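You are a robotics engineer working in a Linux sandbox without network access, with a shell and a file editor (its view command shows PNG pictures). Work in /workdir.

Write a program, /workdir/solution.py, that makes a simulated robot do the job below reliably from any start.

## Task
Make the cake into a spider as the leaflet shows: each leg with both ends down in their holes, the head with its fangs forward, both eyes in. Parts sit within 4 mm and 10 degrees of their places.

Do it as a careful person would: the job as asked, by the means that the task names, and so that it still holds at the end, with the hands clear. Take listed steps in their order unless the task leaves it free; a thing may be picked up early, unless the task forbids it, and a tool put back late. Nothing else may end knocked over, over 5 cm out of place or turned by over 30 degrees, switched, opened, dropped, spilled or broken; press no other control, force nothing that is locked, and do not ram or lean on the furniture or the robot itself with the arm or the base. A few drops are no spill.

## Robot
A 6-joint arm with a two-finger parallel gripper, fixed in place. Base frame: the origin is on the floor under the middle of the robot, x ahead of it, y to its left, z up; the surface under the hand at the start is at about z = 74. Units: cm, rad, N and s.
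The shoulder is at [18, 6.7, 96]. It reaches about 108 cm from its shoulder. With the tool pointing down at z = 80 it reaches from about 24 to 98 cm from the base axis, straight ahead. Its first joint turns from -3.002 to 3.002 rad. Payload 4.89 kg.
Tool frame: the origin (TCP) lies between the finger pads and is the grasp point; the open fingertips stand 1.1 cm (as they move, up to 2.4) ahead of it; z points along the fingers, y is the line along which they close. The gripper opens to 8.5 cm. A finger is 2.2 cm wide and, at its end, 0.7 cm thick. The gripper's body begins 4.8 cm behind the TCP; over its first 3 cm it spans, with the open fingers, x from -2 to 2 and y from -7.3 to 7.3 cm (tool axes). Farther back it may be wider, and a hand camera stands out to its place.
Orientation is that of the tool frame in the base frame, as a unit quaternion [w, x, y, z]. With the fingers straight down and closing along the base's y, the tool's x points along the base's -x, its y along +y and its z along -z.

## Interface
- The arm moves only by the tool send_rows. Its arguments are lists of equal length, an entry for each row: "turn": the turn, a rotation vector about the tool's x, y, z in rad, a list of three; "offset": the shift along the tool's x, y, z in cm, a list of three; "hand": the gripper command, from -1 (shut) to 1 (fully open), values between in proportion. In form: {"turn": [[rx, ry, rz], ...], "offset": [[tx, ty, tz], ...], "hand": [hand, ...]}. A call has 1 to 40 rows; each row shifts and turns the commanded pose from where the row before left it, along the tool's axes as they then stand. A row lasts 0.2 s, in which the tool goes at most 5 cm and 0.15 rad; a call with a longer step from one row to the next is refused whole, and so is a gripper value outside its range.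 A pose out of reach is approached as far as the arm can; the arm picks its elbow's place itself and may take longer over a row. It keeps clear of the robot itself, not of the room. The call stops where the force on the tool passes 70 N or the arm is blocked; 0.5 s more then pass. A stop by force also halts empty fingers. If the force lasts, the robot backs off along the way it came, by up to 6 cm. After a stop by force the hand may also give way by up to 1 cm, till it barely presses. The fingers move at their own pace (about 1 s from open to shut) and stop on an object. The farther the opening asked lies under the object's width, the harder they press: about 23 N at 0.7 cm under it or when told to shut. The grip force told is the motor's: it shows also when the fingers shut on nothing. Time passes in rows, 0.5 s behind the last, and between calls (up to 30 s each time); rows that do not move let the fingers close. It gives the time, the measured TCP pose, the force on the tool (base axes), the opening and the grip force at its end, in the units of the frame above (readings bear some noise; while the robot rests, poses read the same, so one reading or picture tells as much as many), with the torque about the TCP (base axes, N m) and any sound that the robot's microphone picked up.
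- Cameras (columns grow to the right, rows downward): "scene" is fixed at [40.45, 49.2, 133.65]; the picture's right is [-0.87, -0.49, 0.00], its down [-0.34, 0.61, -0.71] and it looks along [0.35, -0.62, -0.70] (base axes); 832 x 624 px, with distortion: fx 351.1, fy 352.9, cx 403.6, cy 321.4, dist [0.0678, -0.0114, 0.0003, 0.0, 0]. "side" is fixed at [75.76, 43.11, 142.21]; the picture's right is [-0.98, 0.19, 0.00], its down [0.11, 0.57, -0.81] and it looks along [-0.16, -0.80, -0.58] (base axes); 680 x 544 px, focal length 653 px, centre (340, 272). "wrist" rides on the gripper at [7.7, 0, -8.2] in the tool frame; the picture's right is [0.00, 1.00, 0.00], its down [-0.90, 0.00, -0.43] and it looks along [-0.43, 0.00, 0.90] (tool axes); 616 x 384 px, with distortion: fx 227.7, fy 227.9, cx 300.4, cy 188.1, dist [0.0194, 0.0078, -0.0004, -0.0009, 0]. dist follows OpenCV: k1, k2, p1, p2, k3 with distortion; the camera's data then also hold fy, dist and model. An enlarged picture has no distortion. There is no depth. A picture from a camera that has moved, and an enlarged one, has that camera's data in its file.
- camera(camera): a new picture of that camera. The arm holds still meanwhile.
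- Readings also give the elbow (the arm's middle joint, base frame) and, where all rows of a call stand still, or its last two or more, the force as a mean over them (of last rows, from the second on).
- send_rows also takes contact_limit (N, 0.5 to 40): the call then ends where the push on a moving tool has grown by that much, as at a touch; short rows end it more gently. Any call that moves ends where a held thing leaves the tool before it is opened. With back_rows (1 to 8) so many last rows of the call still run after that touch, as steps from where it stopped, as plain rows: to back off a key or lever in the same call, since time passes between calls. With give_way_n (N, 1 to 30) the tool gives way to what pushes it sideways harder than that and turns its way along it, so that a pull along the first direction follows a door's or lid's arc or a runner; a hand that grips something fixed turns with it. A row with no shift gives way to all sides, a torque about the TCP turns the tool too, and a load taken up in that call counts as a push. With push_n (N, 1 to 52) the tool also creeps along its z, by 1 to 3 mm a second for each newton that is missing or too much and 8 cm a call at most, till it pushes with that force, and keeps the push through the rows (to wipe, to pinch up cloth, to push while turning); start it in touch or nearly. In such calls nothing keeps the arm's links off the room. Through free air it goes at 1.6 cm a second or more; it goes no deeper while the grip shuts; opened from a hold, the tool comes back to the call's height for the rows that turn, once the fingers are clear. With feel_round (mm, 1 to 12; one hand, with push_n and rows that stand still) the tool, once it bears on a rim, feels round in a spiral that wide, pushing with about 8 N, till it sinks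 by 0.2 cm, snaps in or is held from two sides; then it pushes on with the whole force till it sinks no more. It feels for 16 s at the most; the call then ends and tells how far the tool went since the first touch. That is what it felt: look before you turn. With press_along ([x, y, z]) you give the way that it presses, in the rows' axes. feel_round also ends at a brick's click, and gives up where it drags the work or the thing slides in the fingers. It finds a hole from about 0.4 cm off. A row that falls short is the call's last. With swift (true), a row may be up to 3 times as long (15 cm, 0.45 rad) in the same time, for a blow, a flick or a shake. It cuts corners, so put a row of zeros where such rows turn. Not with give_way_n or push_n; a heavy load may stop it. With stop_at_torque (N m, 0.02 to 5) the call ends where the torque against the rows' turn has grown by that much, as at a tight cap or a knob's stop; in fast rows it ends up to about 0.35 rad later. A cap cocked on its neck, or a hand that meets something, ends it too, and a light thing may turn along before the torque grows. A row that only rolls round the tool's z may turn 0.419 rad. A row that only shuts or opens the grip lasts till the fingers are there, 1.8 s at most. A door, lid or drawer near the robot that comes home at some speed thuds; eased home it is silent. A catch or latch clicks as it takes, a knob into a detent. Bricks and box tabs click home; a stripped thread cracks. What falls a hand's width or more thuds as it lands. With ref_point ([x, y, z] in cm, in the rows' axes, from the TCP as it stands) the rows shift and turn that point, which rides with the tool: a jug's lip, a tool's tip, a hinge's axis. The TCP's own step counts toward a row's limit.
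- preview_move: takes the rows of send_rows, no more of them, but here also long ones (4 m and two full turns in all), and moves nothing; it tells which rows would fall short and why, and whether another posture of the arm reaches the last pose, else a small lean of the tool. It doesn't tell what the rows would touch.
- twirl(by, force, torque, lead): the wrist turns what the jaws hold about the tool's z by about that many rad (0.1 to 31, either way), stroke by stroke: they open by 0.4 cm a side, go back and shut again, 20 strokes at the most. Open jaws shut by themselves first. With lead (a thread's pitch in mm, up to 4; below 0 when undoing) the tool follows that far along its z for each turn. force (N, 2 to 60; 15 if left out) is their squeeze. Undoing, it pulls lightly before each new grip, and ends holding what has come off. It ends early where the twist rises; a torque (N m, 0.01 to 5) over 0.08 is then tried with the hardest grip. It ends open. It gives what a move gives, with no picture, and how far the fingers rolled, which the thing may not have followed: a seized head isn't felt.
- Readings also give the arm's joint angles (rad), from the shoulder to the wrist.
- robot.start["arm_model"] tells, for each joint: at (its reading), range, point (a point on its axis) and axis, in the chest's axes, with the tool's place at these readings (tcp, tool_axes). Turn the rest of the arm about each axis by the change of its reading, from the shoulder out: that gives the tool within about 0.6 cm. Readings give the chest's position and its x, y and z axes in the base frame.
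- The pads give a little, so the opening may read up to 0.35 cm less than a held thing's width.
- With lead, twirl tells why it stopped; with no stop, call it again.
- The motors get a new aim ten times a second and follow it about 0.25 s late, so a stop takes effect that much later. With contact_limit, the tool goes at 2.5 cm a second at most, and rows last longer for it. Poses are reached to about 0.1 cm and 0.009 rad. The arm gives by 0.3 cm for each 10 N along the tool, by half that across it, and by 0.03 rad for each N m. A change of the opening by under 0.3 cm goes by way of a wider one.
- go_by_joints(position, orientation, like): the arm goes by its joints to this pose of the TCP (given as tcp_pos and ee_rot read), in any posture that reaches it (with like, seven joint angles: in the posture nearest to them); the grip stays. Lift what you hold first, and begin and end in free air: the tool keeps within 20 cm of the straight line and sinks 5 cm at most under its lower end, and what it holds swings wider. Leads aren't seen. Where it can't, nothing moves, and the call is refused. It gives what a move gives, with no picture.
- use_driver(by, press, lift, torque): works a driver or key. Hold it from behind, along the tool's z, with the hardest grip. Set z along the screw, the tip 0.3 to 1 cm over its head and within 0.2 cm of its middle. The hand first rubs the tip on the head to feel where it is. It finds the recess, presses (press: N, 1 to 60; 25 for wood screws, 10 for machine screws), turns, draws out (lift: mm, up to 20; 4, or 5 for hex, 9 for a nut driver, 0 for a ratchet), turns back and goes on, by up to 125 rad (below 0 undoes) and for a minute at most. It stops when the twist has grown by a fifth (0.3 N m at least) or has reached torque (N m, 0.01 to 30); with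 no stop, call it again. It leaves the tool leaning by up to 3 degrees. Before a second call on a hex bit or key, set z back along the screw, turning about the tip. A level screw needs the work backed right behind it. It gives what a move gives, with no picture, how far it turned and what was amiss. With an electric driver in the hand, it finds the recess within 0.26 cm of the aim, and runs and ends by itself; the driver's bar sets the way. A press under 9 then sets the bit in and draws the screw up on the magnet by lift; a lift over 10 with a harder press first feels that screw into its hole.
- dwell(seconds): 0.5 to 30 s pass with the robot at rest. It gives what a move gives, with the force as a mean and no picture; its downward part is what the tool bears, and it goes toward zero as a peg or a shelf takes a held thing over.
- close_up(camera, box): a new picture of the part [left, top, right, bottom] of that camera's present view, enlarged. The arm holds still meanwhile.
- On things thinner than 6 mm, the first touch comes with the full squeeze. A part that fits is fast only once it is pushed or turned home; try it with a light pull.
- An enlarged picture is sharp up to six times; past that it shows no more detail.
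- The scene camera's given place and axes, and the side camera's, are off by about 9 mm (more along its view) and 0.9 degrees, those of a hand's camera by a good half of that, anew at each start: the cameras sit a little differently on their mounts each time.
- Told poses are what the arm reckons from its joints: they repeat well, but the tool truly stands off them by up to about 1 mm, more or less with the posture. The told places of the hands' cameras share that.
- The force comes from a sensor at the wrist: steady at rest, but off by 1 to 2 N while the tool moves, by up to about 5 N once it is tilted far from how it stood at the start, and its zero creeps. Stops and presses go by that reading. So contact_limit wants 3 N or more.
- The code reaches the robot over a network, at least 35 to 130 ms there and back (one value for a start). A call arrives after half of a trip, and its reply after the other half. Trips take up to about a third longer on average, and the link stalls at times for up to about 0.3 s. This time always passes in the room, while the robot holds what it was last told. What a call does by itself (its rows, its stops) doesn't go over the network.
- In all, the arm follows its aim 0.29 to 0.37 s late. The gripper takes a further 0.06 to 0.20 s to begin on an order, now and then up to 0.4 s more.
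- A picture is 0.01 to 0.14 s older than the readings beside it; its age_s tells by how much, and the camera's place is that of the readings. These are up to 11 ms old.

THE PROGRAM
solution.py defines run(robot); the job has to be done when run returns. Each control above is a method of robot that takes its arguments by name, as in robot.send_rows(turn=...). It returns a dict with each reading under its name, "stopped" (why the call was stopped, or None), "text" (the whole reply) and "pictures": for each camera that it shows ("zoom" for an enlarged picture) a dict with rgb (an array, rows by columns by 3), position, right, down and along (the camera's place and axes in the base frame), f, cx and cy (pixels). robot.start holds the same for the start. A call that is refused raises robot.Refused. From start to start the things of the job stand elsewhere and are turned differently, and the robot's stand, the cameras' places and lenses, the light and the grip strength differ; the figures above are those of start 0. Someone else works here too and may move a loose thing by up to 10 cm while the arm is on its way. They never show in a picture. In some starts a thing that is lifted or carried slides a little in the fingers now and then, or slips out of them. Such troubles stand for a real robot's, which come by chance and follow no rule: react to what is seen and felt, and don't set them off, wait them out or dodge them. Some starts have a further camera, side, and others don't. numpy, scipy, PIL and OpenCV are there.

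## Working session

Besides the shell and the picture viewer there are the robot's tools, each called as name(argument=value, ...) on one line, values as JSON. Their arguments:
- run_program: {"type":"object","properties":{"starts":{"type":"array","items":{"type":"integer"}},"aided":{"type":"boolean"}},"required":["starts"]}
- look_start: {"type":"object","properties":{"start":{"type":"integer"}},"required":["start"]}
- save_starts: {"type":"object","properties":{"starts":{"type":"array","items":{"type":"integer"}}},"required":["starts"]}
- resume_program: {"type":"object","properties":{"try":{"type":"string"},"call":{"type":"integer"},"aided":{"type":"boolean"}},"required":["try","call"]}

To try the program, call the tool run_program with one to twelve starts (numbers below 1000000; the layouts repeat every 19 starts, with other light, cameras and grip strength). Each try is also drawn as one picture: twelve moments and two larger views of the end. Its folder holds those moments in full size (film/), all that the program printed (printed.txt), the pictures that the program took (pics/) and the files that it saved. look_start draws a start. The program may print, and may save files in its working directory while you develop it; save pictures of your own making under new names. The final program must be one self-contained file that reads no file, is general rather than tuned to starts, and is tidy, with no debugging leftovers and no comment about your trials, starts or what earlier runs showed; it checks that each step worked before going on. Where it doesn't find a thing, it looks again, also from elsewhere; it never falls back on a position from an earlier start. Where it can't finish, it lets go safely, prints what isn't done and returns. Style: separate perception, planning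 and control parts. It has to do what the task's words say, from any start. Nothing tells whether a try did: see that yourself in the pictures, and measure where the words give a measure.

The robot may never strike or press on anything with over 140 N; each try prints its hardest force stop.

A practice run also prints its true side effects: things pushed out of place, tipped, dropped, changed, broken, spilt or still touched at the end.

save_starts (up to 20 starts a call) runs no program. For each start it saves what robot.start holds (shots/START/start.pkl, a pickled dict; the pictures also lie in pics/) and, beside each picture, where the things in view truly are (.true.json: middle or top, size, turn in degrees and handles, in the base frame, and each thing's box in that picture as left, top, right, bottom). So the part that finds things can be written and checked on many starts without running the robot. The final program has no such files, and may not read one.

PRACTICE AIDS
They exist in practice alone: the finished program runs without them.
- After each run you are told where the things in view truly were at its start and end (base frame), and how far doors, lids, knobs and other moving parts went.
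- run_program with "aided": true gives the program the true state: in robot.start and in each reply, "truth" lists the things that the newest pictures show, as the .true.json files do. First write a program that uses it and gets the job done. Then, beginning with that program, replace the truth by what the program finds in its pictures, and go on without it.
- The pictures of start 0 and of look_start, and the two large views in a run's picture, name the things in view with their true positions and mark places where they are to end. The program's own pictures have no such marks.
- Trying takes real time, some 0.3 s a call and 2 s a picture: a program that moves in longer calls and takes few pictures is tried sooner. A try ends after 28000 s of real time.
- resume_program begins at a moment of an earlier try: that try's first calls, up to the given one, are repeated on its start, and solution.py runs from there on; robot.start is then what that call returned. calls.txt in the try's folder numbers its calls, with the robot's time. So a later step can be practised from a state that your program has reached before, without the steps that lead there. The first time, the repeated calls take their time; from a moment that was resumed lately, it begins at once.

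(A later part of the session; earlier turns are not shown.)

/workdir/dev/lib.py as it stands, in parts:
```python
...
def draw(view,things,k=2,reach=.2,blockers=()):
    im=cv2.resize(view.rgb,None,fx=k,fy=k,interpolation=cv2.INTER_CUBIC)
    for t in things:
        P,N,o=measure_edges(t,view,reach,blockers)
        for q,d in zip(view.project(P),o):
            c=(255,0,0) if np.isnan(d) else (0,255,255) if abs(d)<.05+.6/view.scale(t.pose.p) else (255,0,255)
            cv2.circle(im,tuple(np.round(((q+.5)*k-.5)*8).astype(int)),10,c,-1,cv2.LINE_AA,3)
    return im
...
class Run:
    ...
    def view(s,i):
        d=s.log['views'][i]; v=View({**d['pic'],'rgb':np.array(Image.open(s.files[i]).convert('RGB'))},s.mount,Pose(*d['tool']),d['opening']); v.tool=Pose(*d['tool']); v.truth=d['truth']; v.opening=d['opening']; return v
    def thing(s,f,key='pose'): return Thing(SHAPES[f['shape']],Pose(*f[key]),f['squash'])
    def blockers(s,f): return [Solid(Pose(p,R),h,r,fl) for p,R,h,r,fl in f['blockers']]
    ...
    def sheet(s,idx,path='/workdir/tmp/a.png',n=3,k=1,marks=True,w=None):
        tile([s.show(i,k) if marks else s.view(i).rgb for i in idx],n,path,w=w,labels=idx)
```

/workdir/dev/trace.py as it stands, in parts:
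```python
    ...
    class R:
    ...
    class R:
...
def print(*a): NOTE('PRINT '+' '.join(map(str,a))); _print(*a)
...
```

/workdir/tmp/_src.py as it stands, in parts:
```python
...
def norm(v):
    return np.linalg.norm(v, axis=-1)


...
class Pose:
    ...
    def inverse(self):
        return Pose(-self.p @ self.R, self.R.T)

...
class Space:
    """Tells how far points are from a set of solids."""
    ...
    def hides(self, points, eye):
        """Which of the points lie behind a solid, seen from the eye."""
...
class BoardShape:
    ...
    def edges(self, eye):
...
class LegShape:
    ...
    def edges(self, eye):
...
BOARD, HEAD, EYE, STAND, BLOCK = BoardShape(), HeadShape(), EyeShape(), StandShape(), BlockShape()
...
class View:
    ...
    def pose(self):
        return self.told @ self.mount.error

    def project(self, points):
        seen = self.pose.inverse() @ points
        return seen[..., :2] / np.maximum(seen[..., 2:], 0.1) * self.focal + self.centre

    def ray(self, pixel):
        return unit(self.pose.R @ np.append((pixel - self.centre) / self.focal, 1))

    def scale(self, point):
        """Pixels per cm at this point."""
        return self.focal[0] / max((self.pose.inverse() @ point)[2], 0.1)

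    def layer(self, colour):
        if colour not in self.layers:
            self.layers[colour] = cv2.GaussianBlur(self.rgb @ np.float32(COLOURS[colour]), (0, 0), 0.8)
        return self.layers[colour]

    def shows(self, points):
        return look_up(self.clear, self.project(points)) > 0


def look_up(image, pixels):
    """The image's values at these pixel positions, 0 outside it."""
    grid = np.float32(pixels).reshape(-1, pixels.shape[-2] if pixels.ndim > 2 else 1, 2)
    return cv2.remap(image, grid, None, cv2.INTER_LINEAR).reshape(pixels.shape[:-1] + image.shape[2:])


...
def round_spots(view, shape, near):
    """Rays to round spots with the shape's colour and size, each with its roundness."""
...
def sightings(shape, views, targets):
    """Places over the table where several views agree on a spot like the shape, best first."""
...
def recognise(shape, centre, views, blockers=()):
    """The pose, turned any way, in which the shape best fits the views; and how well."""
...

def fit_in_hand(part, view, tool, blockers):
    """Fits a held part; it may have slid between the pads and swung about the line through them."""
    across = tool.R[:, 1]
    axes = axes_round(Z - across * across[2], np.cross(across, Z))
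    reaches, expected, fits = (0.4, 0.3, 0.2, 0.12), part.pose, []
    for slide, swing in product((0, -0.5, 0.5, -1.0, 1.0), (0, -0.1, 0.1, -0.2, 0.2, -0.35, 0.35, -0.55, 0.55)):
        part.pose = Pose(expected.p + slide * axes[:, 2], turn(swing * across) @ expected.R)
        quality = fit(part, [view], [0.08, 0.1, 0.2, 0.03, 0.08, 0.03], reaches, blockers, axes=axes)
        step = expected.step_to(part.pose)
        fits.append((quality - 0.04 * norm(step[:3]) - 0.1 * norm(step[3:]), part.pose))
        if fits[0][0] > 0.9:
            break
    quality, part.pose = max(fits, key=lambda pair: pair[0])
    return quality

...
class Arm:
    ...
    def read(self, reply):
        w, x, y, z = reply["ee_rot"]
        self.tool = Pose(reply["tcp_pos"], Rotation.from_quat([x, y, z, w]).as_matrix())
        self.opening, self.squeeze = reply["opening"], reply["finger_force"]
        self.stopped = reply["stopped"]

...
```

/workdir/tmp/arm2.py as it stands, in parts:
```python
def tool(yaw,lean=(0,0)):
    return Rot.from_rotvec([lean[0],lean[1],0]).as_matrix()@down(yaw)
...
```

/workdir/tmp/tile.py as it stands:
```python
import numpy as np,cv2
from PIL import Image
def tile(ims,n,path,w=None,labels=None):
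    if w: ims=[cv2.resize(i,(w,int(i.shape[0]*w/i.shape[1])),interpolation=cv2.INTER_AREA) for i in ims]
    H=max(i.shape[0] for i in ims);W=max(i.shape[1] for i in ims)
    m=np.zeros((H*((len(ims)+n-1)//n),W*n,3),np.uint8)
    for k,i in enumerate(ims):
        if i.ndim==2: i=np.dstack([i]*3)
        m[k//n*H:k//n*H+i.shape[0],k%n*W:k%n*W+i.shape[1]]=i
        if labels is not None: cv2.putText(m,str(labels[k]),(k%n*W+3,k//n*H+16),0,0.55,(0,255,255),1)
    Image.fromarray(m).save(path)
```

View /workdir/tmp/b.png

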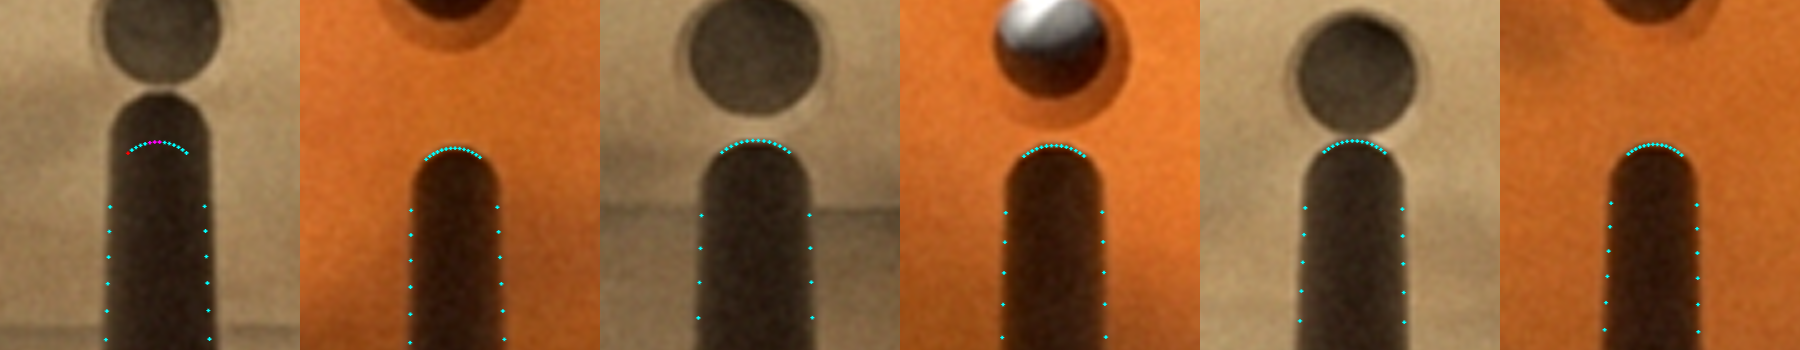

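View /workdir/tmp/a.png

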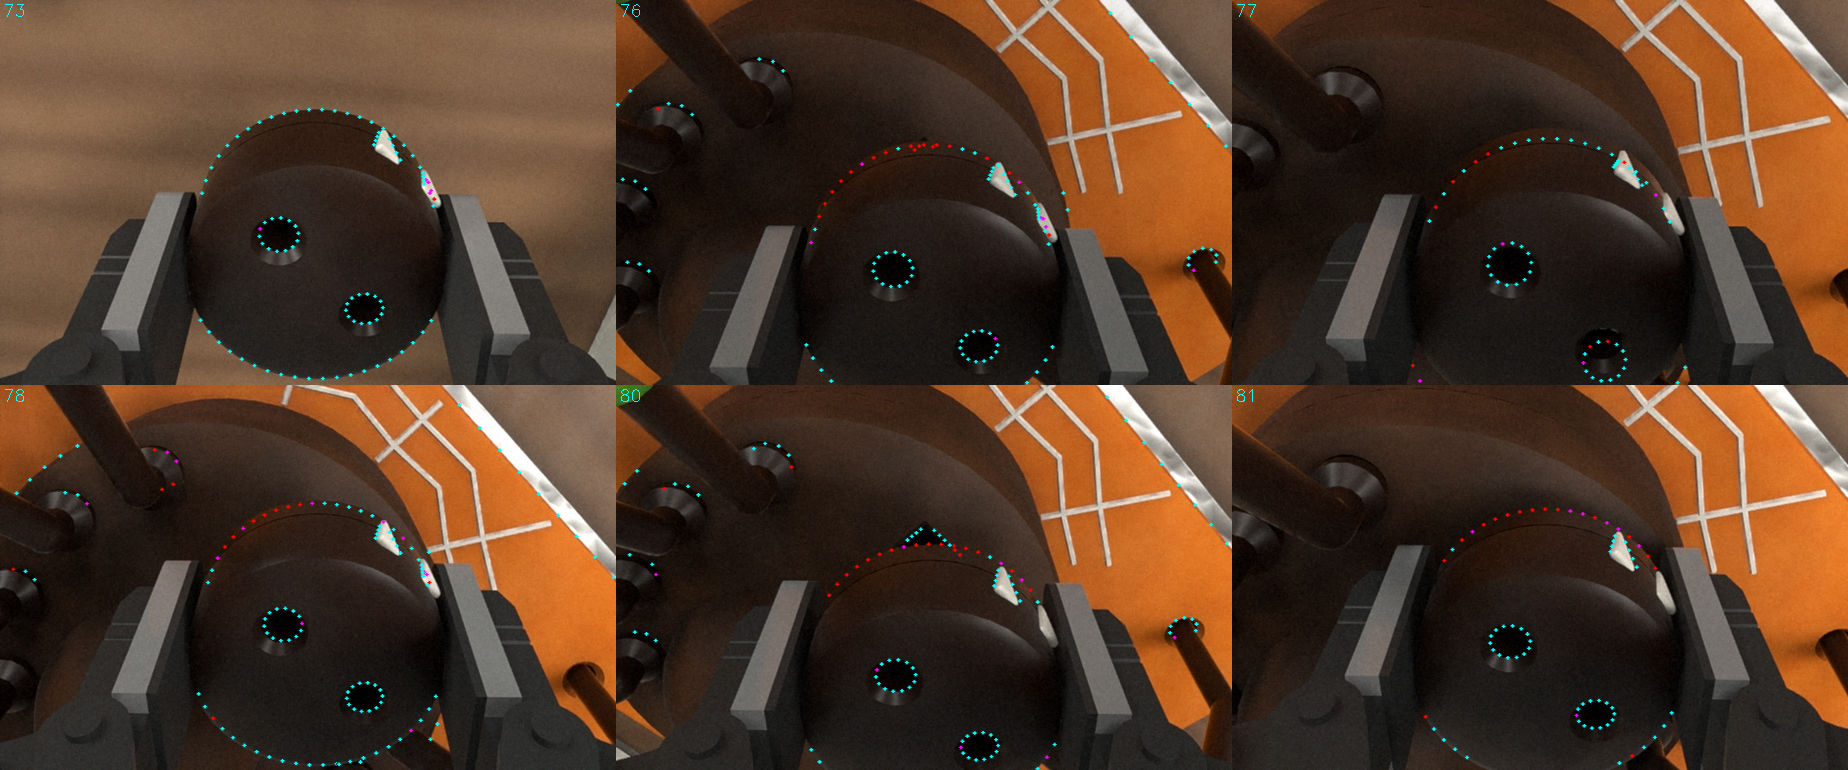

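```bash
cd /workdir && cat > dev/t_head.py <<'E'
exec(open('/workdir/dev/lib.py').read())
def targets(vs): return [v.pose.p+v.ray(v.size/2)*(78-v.pose.p[2])/v.ray(v.size/2)[2] for v in vs]
def groups(r,who,n):
    idx=[i for i,v in enumerate(r.log['views']) if v['who']==who]; return [idx[k:k+n] for k in range(0,len(idx)-n+1,n)]
def truth(r,idx,name): 
    out=[]
    for i in idx:
        for t in r.log['views'][i]['truth']:
            if name in t['name'] and t['centre'] not in out: out.append(t['centre'])
    return out
if __name__=='__main__':
  for name in ('020_start1','020_start2','020_start9'):
    r=Run(name)
    for idx in groups(r,'survey',7):
        vs=[r.view(i) for i in idx]; T=np.array(truth(r,idx,'head')[0])+.7*Z; s=sightings(HEAD,vs,targets(vs))
        k=[(n,np.round(p-T,1),round(sc,2)) for n,(p,sc) in enumerate(s) if norm(p-T)<3]
        per=[max([round(float(q),2) for ray,q in round_spots(v,HEAD,t) if norm(np.cross(T-v.pose.p,ray))<2],default=0) if v.shows(T[None])[0] else '-' for v,t in zip(vs,targets(vs))]
        print(name,idx[0],len(s),k,per,[round(recognise(HEAD,p,[v for v in vs if v.shows(p[None])[0]])[1],2) for p,_ in s if norm(p-T)<3])
  r=Run('020_start2'); idx=groups(r,'inspect',3)[1]; vs=[r.view(i) for i in idx]; T=np.array([31.7,-65.5,76.4])
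  s=sightings(HEAD,vs,[T]*3); print(s); th,q=recognise(HEAD,s[0][0] if s else T,vs); print(q,th.pose.p,th.pose.tilt)
  r1=Run('020_start1')
  tile([draw(v,[th],1,.15) for v in vs]+[r1.view(i).rgb for i in (10,11,12)],3,'tmp/a.png')
E
python dev/t_head.py
```

```text
020_start1 6 8 [(1, array([ 0.6, -0.5, -0.8]), np.float64(0.67))] ['-', '-', '-', 0.61, 0.66, '-', '-'] [np.float64(0.35)]
020_start1 70 10 [] ['-', '-', '-', '-', '-', '-', '-'] []
020_start1 77 9 [(1, array([ 0.3, -0.3, -1.1]), np.float64(0.67))] ['-', '-', '-', 0.62, 0.65, '-', '-'] [np.float64(0.3)]
020_start2 6 10 [(0, array([ 0. , -0.1,  0.1]), np.float64(1.75))] ['-', '-', '-', 0.71, 0.71, 0.78, 0.75] [np.float64(0.98)]
020_start2 71 8 [(0, array([ 1.1,  0.7, -0. ]), np.float64(1.59))] ['-', '-', '-', 0.71, 0.56, 0.71, 0.82] [np.float64(0.65)]
020_start2 81 10 [(0, array([ 0.6,  0.1, -1. ]), np.float64(1.18))] ['-', '-', '-', 0.67, 0, 0.78, '-'] [np.float64(0.99)]
020_start9 6 8 [(0, array([ 0.4, -0.2, -0.7]), np.float64(1.99))] ['-', '-', 0.69, 0.59, 0.69, 0.76, 0.76] [np.float64(0.93)]
020_start9 90 9 [(4, array([-1.5, -2.4, -0.1]), np.float64(0.5))] ['-', 0.39, 0, 0, '-', '-', '-'] [np.float64(0.26)]
020_start9 97 10 [] ['-', 0.48, 0.35, 0.4, '-', '-', '-'] []
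[(array([ 33.051, -65.182,  76.872]), np.float64(1.0428485637195166))]
0.30434782608695654 [ 32.808 -65.269  77.571] 0.9153165162997258
```

View /workdir/tmp/a.png

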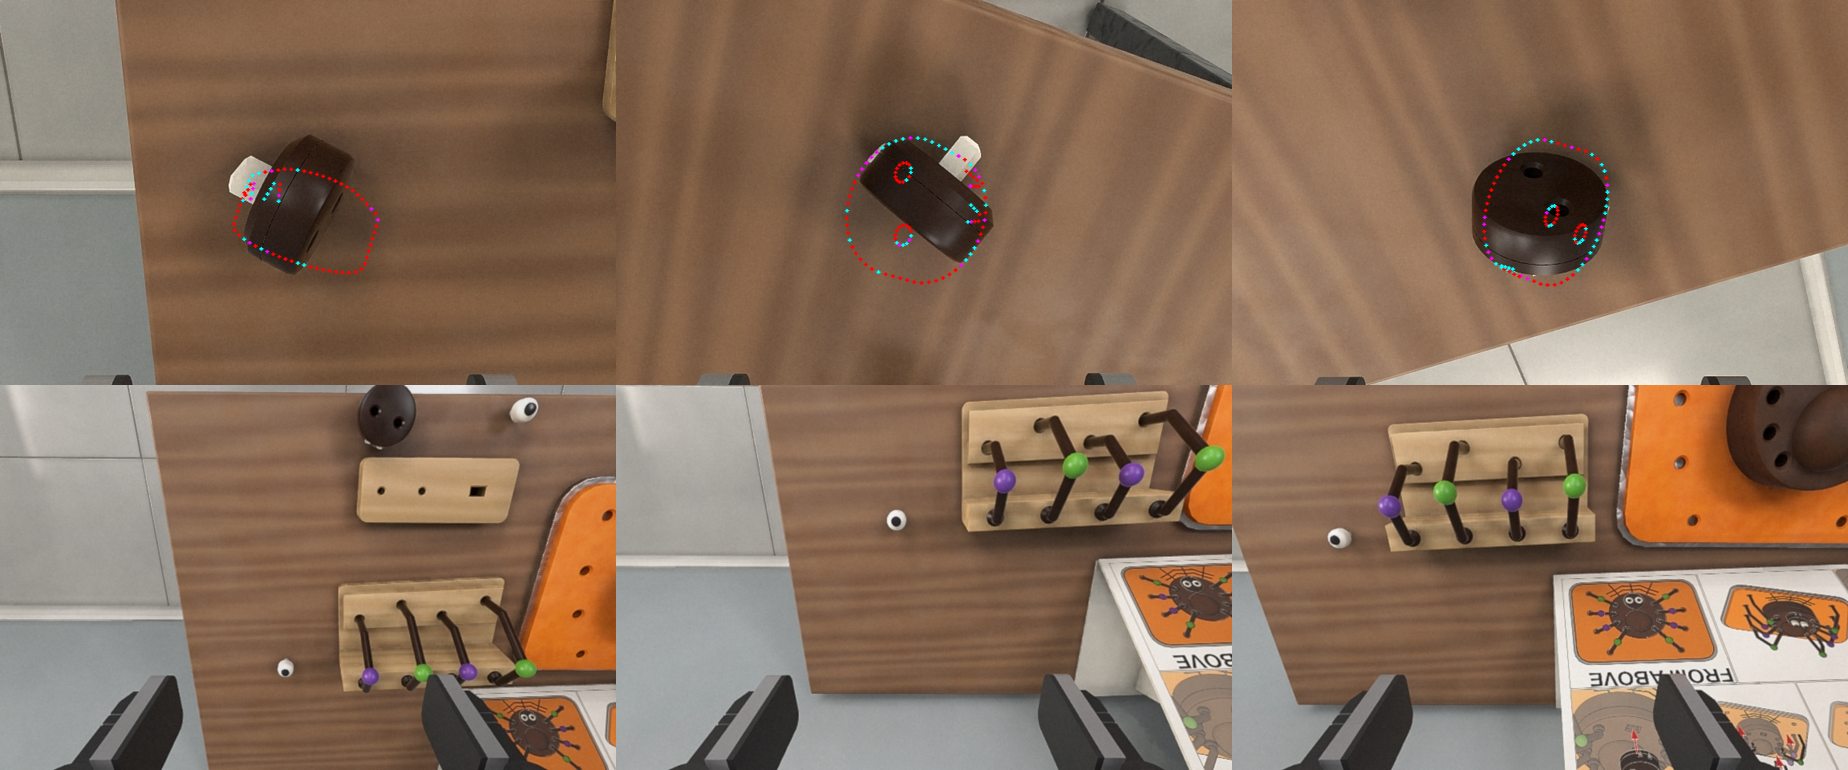

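```bash
cd /workdir && python - <<'E'
exec(open('dev/lib.py').read())
r=Run('020_start5')
for i in [123,124,134,135,136,138,139,140,142,143,144,145]: print(i,r.log['views'][i]['who'],[(t['centre'],t['size']) for t in r.log['views'][i]['truth'] if 'eye' in t['name']],np.round(r.view(i).tool.p,2))
r.sheet([123,134,135,138,139,143],n=3)
E
grep -A8 "== right eye" runs/020_start5/trace.txt | cut -c1-150
```

```text
123 confirm [([23.7, -87.5, 75.5], [1.9, 1.9, 3.0]), ([49.3, -48.0, 82.8], [1.9, 1.9, 3.0])] [ 22.67 -84.79  83.68]
124 survey [([23.7, -87.5, 75.5], [1.9, 1.9, 3.0]), ([49.3, -48.0, 82.8], [1.9, 1.9, 3.0])] [ 81.62 -18.96 103.36]
134 confirm [([23.7, -87.5, 75.5], [1.9, 1.9, 3.0]), ([49.3, -48.0, 82.8], [1.9, 1.9, 3.0])] [ 22.58 -84.84  83.69]
135 watch_part [([23.6, -87.5, 78.0], [1.9, 1.9, 3.0]), ([49.3, -48.0, 82.8], [1.9, 1.9, 3.0])] [ 23.47 -87.05  80.6 ]
136 watch_part [([50.7, -46.4, 88.9], [1.9, 1.9, 3.0]), ([49.3, -48.0, 82.8], [1.9, 1.9, 3.0])] [ 50.49 -46.6   91.55]
138 watch_part [([50.9, -46.4, 85.7], [1.9, 1.9, 3.0]), ([49.3, -48.0, 82.8], [1.9, 1.9, 3.0])] [ 50.58 -46.54  88.33]
139 watch_part [([50.9, -46.3, 82.8], [1.9, 1.9, 3.0]), ([49.3, -48.0, 82.8], [1.9, 1.9, 3.0])] [ 50.62 -46.45  85.33]
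140 watch_part [([50.9, -46.3, 82.8], [1.9, 1.9, 3.0]), ([49.3, -48.0, 82.8], [1.9, 1.9, 3.0])] [ 50.32 -47.14  88.26]
142 watch_part [([50.9, -46.3, 82.8], [1.9, 1.9, 3.0]), ([49.3, -48.0, 82.8], [1.9, 1.9, 3.0])] [ 50.21 -47.08  87.27]
143 watch_part [([50.9, -46.3, 82.8], [1.9, 1.9, 3.0]), ([49.3, -48.0, 82.8], [1.9, 1.9, 3.0])] [ 50.19 -47.3   84.96]
144 watch_part [([51.0, -46.2, 83.9], [1.9, 1.9, 3.0]), ([49.3, -48.0, 82.8], [1.9, 1.9, 3.0])] [ 50.26 -47.22  86.12]
145 watch_part [([50.9, -46.3, 82.7], [1.9, 1.9, 3.0]), ([49.3, -48.0, 82.7], [1.9, 1.9, 3.0])] [ 50.4  -46.93  85.01]
== right eye t=867.5 call=522 from [ 23.7 -87.4  76.1] lean=23 clear=0.35 drop=0.0
  opening 2.90 -> 2.92 sq=0.1 f=[0.2, 0.6, -0.3]
  fit confirm eye v123 q=0.84 d=[-0.01 -0.03 -0.  ] r=[ 0.  0. -0.]
  creep(0.5, 4) left=[ 0.03 -0.04 -0.01] rot=0.5 f=[0.8, 0.6, 0.9] sq=0.1
  creep(0.3, 4) left=[-0.04  0.04  0.02] rot=0.1 f=[0.0, 0.6, 0.7] sq=0.0
  opening 1.79 -> 1.8 sq=0.1 f=[0.1, 0.8, 1.0]
  mean squeeze 0.06
  opening 2.45 -> 2.41 sq=0.0 f=[0.1, 0.8, 0.6]
  opening 2.60 -> 2.58 sq=0.1 f=[0.0, 0.8, 0.7]
--
== right eye t=968.7 call=580 from [ 23.7 -87.5  76.1] lean=23 clear=0.35 drop=0.0
  opening 2.90 -> 2.92 sq=0.1 f=[0.9, 0.9, 0.2]
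  fit confirm eye v134 q=0.84 d=[ 0.05  0.   -0.  ] r=[ 0.  0. -0.]
  creep(0.5, 4) left=[-0.04  0.   -0.07] rot=0.3 f=[0.4, 0.1, 0.6] sq=0.0
  creep(0.3, 4) left=[ 0.05 -0.09 -0.04] rot=0.3 f=[0.0, 1.0, 0.6] sq=0.2
  opening 1.79 -> 1.8 sq=0.5 f=[0.3, 0.3, 1.0]
  mean squeeze 0.40
  held eye v135 q=0.64 d=[ 0.07 -0.02  0.17] r=[ 3.   2.1 -0. ] z=78.74
  held eye v136 q=0.59 d=[-0.06 -0.06 -0.04] r=[1.  1.1 0. ] z=89.63
```

View /workdir/tmp/a.png

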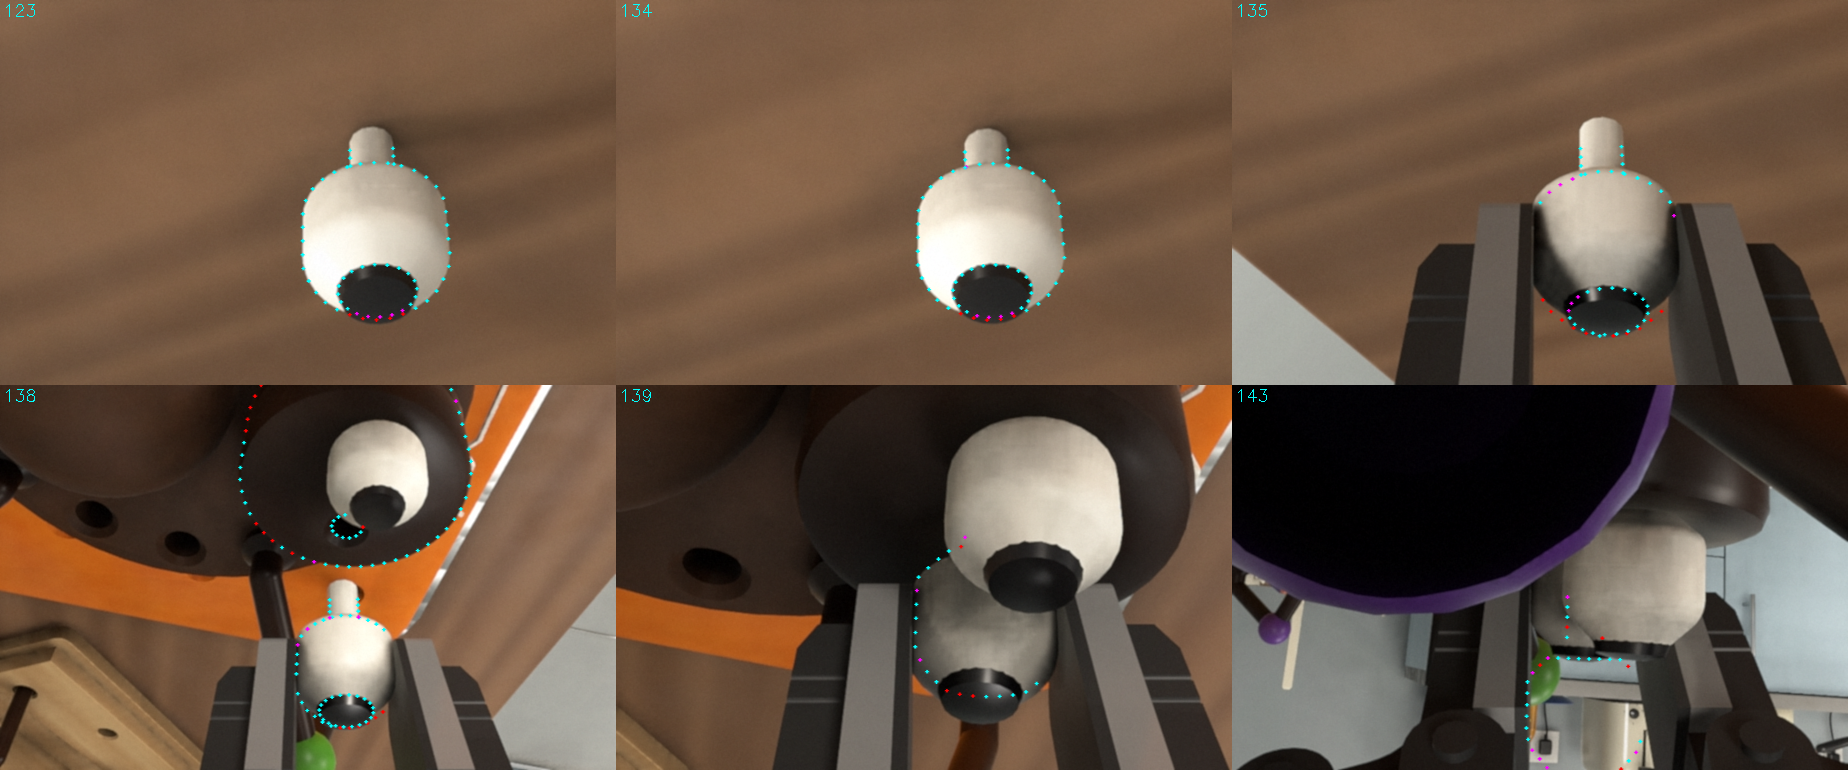

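```bash
cd /workdir && python - <<'E'
exec(open('dev/lib.py').read())
free=[];
for n in ('020_start1','020_start2','020_start5','020_start9'):
    r=Run(n); free+=[s['squeeze'] for s in r.log['sends'] if 2.2<s['opening']<3 or s['opening']>5.3]
    H=[(f['views'][0],r.thing(f)) for f in r.fits if f['who']=='fit_in_hand' and f['shape']=='head']
    for i,t in H[:5]:
        v=r.view(i); tr=[x['centre'] for x in v.truth if 'head' in x['name']]
        if tr: print(n,i,'fit-truth',np.round(t.pose@(-.8*Z)-tr[0],2),'toolx',np.round(v.tool.R[:,0],1),tr[0])
print(np.unique(free,return_counts=True))
# strengths
def strengths(th,v,blockers):
    unsq=np.linalg.inv(th.squash); eye=unsq@(th.pose.inverse()@v.pose.p); out=[]
    for k,e in enumerate(th.shape.edges(eye)):
        sh=~Space(th.shape.solids).hides(e.points+.1*e.normals,eye); P=th.pose@(e.points@th.squash); N=e.normals@th.pose.R.T; sh&=v.shows(P); sh&=~Space(blockers).hides(P,v.pose.p)
        if sh.sum()<2: continue
        d=max(.1,2/v.scale(th.pose.p)); L=v.layer(e.colour); out.append(((th.shape.name[-3:],e.colour,len(e.points)),look_up(L,v.project(P-d*N))[sh]-look_up(L,v.project(P+d*N))[sh]))
    return out
from collections import defaultdict
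for who in ('confirm','fit_in_hand','review'):
    D=defaultdict(list)
    for n in ('020_start1','020_start2','020_start5','020_start9'):
        r=Run(n)
        for f in [f for f in r.fits if f['who']==who and f['q']>.6][::2]:
            for k,s in strengths(r.thing(f),r.view(f['views'][0]),r.blockers(f)): D[k]+=list(s)
    print(who); 
    for k in sorted(D):
        if k[0]!='ard' or k[2] in(10,): print('  ',k,np.percentile(D[k],[5,15,50,85]).round())
E
```

```text
020_start1 88 fit-truth [-0.02  0.01 -0.02] toolx [ 0.9 -0.4  0. ] [24.6, -50.0, 78.4]
020_start1 89 fit-truth [ 0.06 -0.02 -0.12] toolx [-1.  0. -0.] [57.2, -33.3, 89.4]
020_start1 90 fit-truth [ 0.03 -0.09 -0.08] toolx [-1. -0.  0.] [57.2, -33.2, 85.6]
020_start1 91 fit-truth [ 0.07 -0.06 -0.17] toolx [-1. -0.  0.] [57.2, -33.1, 83.7]
020_start1 92 fit-truth [-0.1  -0.04 -0.06] toolx [-1. -0.  0.] [57.2, -33.2, 81.9]
020_start5 103 fit-truth [-0.07 -0.02  0.01] toolx [0.5 0.9 0. ] [17.0, -74.8, 78.4]
020_start5 104 fit-truth [-0.09 -0.04 -0.1 ] toolx [-0.  1. -0.] [50.2, -47.3, 89.2]
020_start5 105 fit-truth [-0.01 -0.13 -0.14] toolx [-0.  1. -0.] [50.2, -47.4, 85.6]
020_start5 106 fit-truth [-0.03 -0.03 -0.1 ] toolx [-0.  1. -0.] [50.2, -47.2, 83.7]
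020_start5 107 fit-truth [-0.06 -0.03 -0.09] toolx [-0.  1. -0.] [50.2, -47.3, 80.7]
020_start9 73 fit-truth [-0.02 -0.05  0.04] toolx [-0.8  0.6 -0. ] [50.3, -57.9, 78.3]
020_start9 74 fit-truth [ 0.07 -0.05 -0.  ] toolx [-1. -0.  0.] [57.4, -19.1, 89.5]
020_start9 75 fit-truth [ 0.18  0.01 -0.14] toolx [-1. -0.  0.] [57.3, -19.0, 85.7]
020_start9 76 fit-truth [ 0.2  -0.03 -0.12] toolx [-1. -0.  0.] [57.1, -19.1, 83.7]
020_start9 77 fit-truth [ 0.26 -0.02  0.48] toolx [-1. -0.  0.] [57.1, -19.0, 81.9]
(array([0. , 0.1, 0.2]), array([262, 249,  35]))
confirm
   ('ead', 'black', 14) [ 37.  48.  71. 112.]
   ('ead', 'dark', 60) [-19.  20.  49.  76.]
   ('ead', 'white', 8) [-61. -19.  88. 135.]
   ('eye', 'dark', 20) [ 57.  70. 179. 207.]
   ('eye', 'white', 10) [ 56.  59.  68. 116.]
   ('eye', 'white', 36) [-20.  55. 110. 171.]
   ('leg', 'dark', 20) [-2. 11. 63. 92.]
   ('leg', 'dark', 28) [ 61.  71.  96. 120.]
   ('leg', 'green', 28) [46. 52. 64. 77.]
   ('leg', 'purple', 28) [43. 51. 63. 75.]
fit_in_hand
   ('ead', 'black', 14) [18. 27. 45. 76.]
   ('ead', 'dark', 60) [-53. -29.  -0.  76.]
   ('ead', 'white', 8) [  1.  63. 143. 171.]
   ('eye', 'dark', 20) [ 25.  33.  75. 142.]
   ('eye', 'white', 10) [-18.  -4.  39. 129.]
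   ('eye', 'white', 36) [-30. -11.  26. 119.]
   ('leg', 'black', 14) [  7.  16. 149. 191.]
   ('leg', 'dark', 20) [ -2.  14.  86. 117.]
   ('leg', 'dark', 28) [-4.  6. 26. 98.]
   ('leg', 'green', 28) [ 7. 12. 22. 33.]
   ('leg', 'purple', 28) [ 7. 12. 23. 38.]
review
   ('ard', 'dark', 10) [-20.  -2.  35.  49.]
   ('ard', 'dull', 10) [-10.  11.  57.  92.]
   ('eye', 'white', 36) [-114.  -37.  150.  185.]
   ('leg', 'dark', 20) [-15.   4.  34. 129.]
   ('leg', 'dark', 28) [ 20.  38.  97. 125.]
   ('leg', 'green', 28) [47. 58. 70. 90.]
   ('leg', 'purple', 28) [38. 50. 66. 85.]
```

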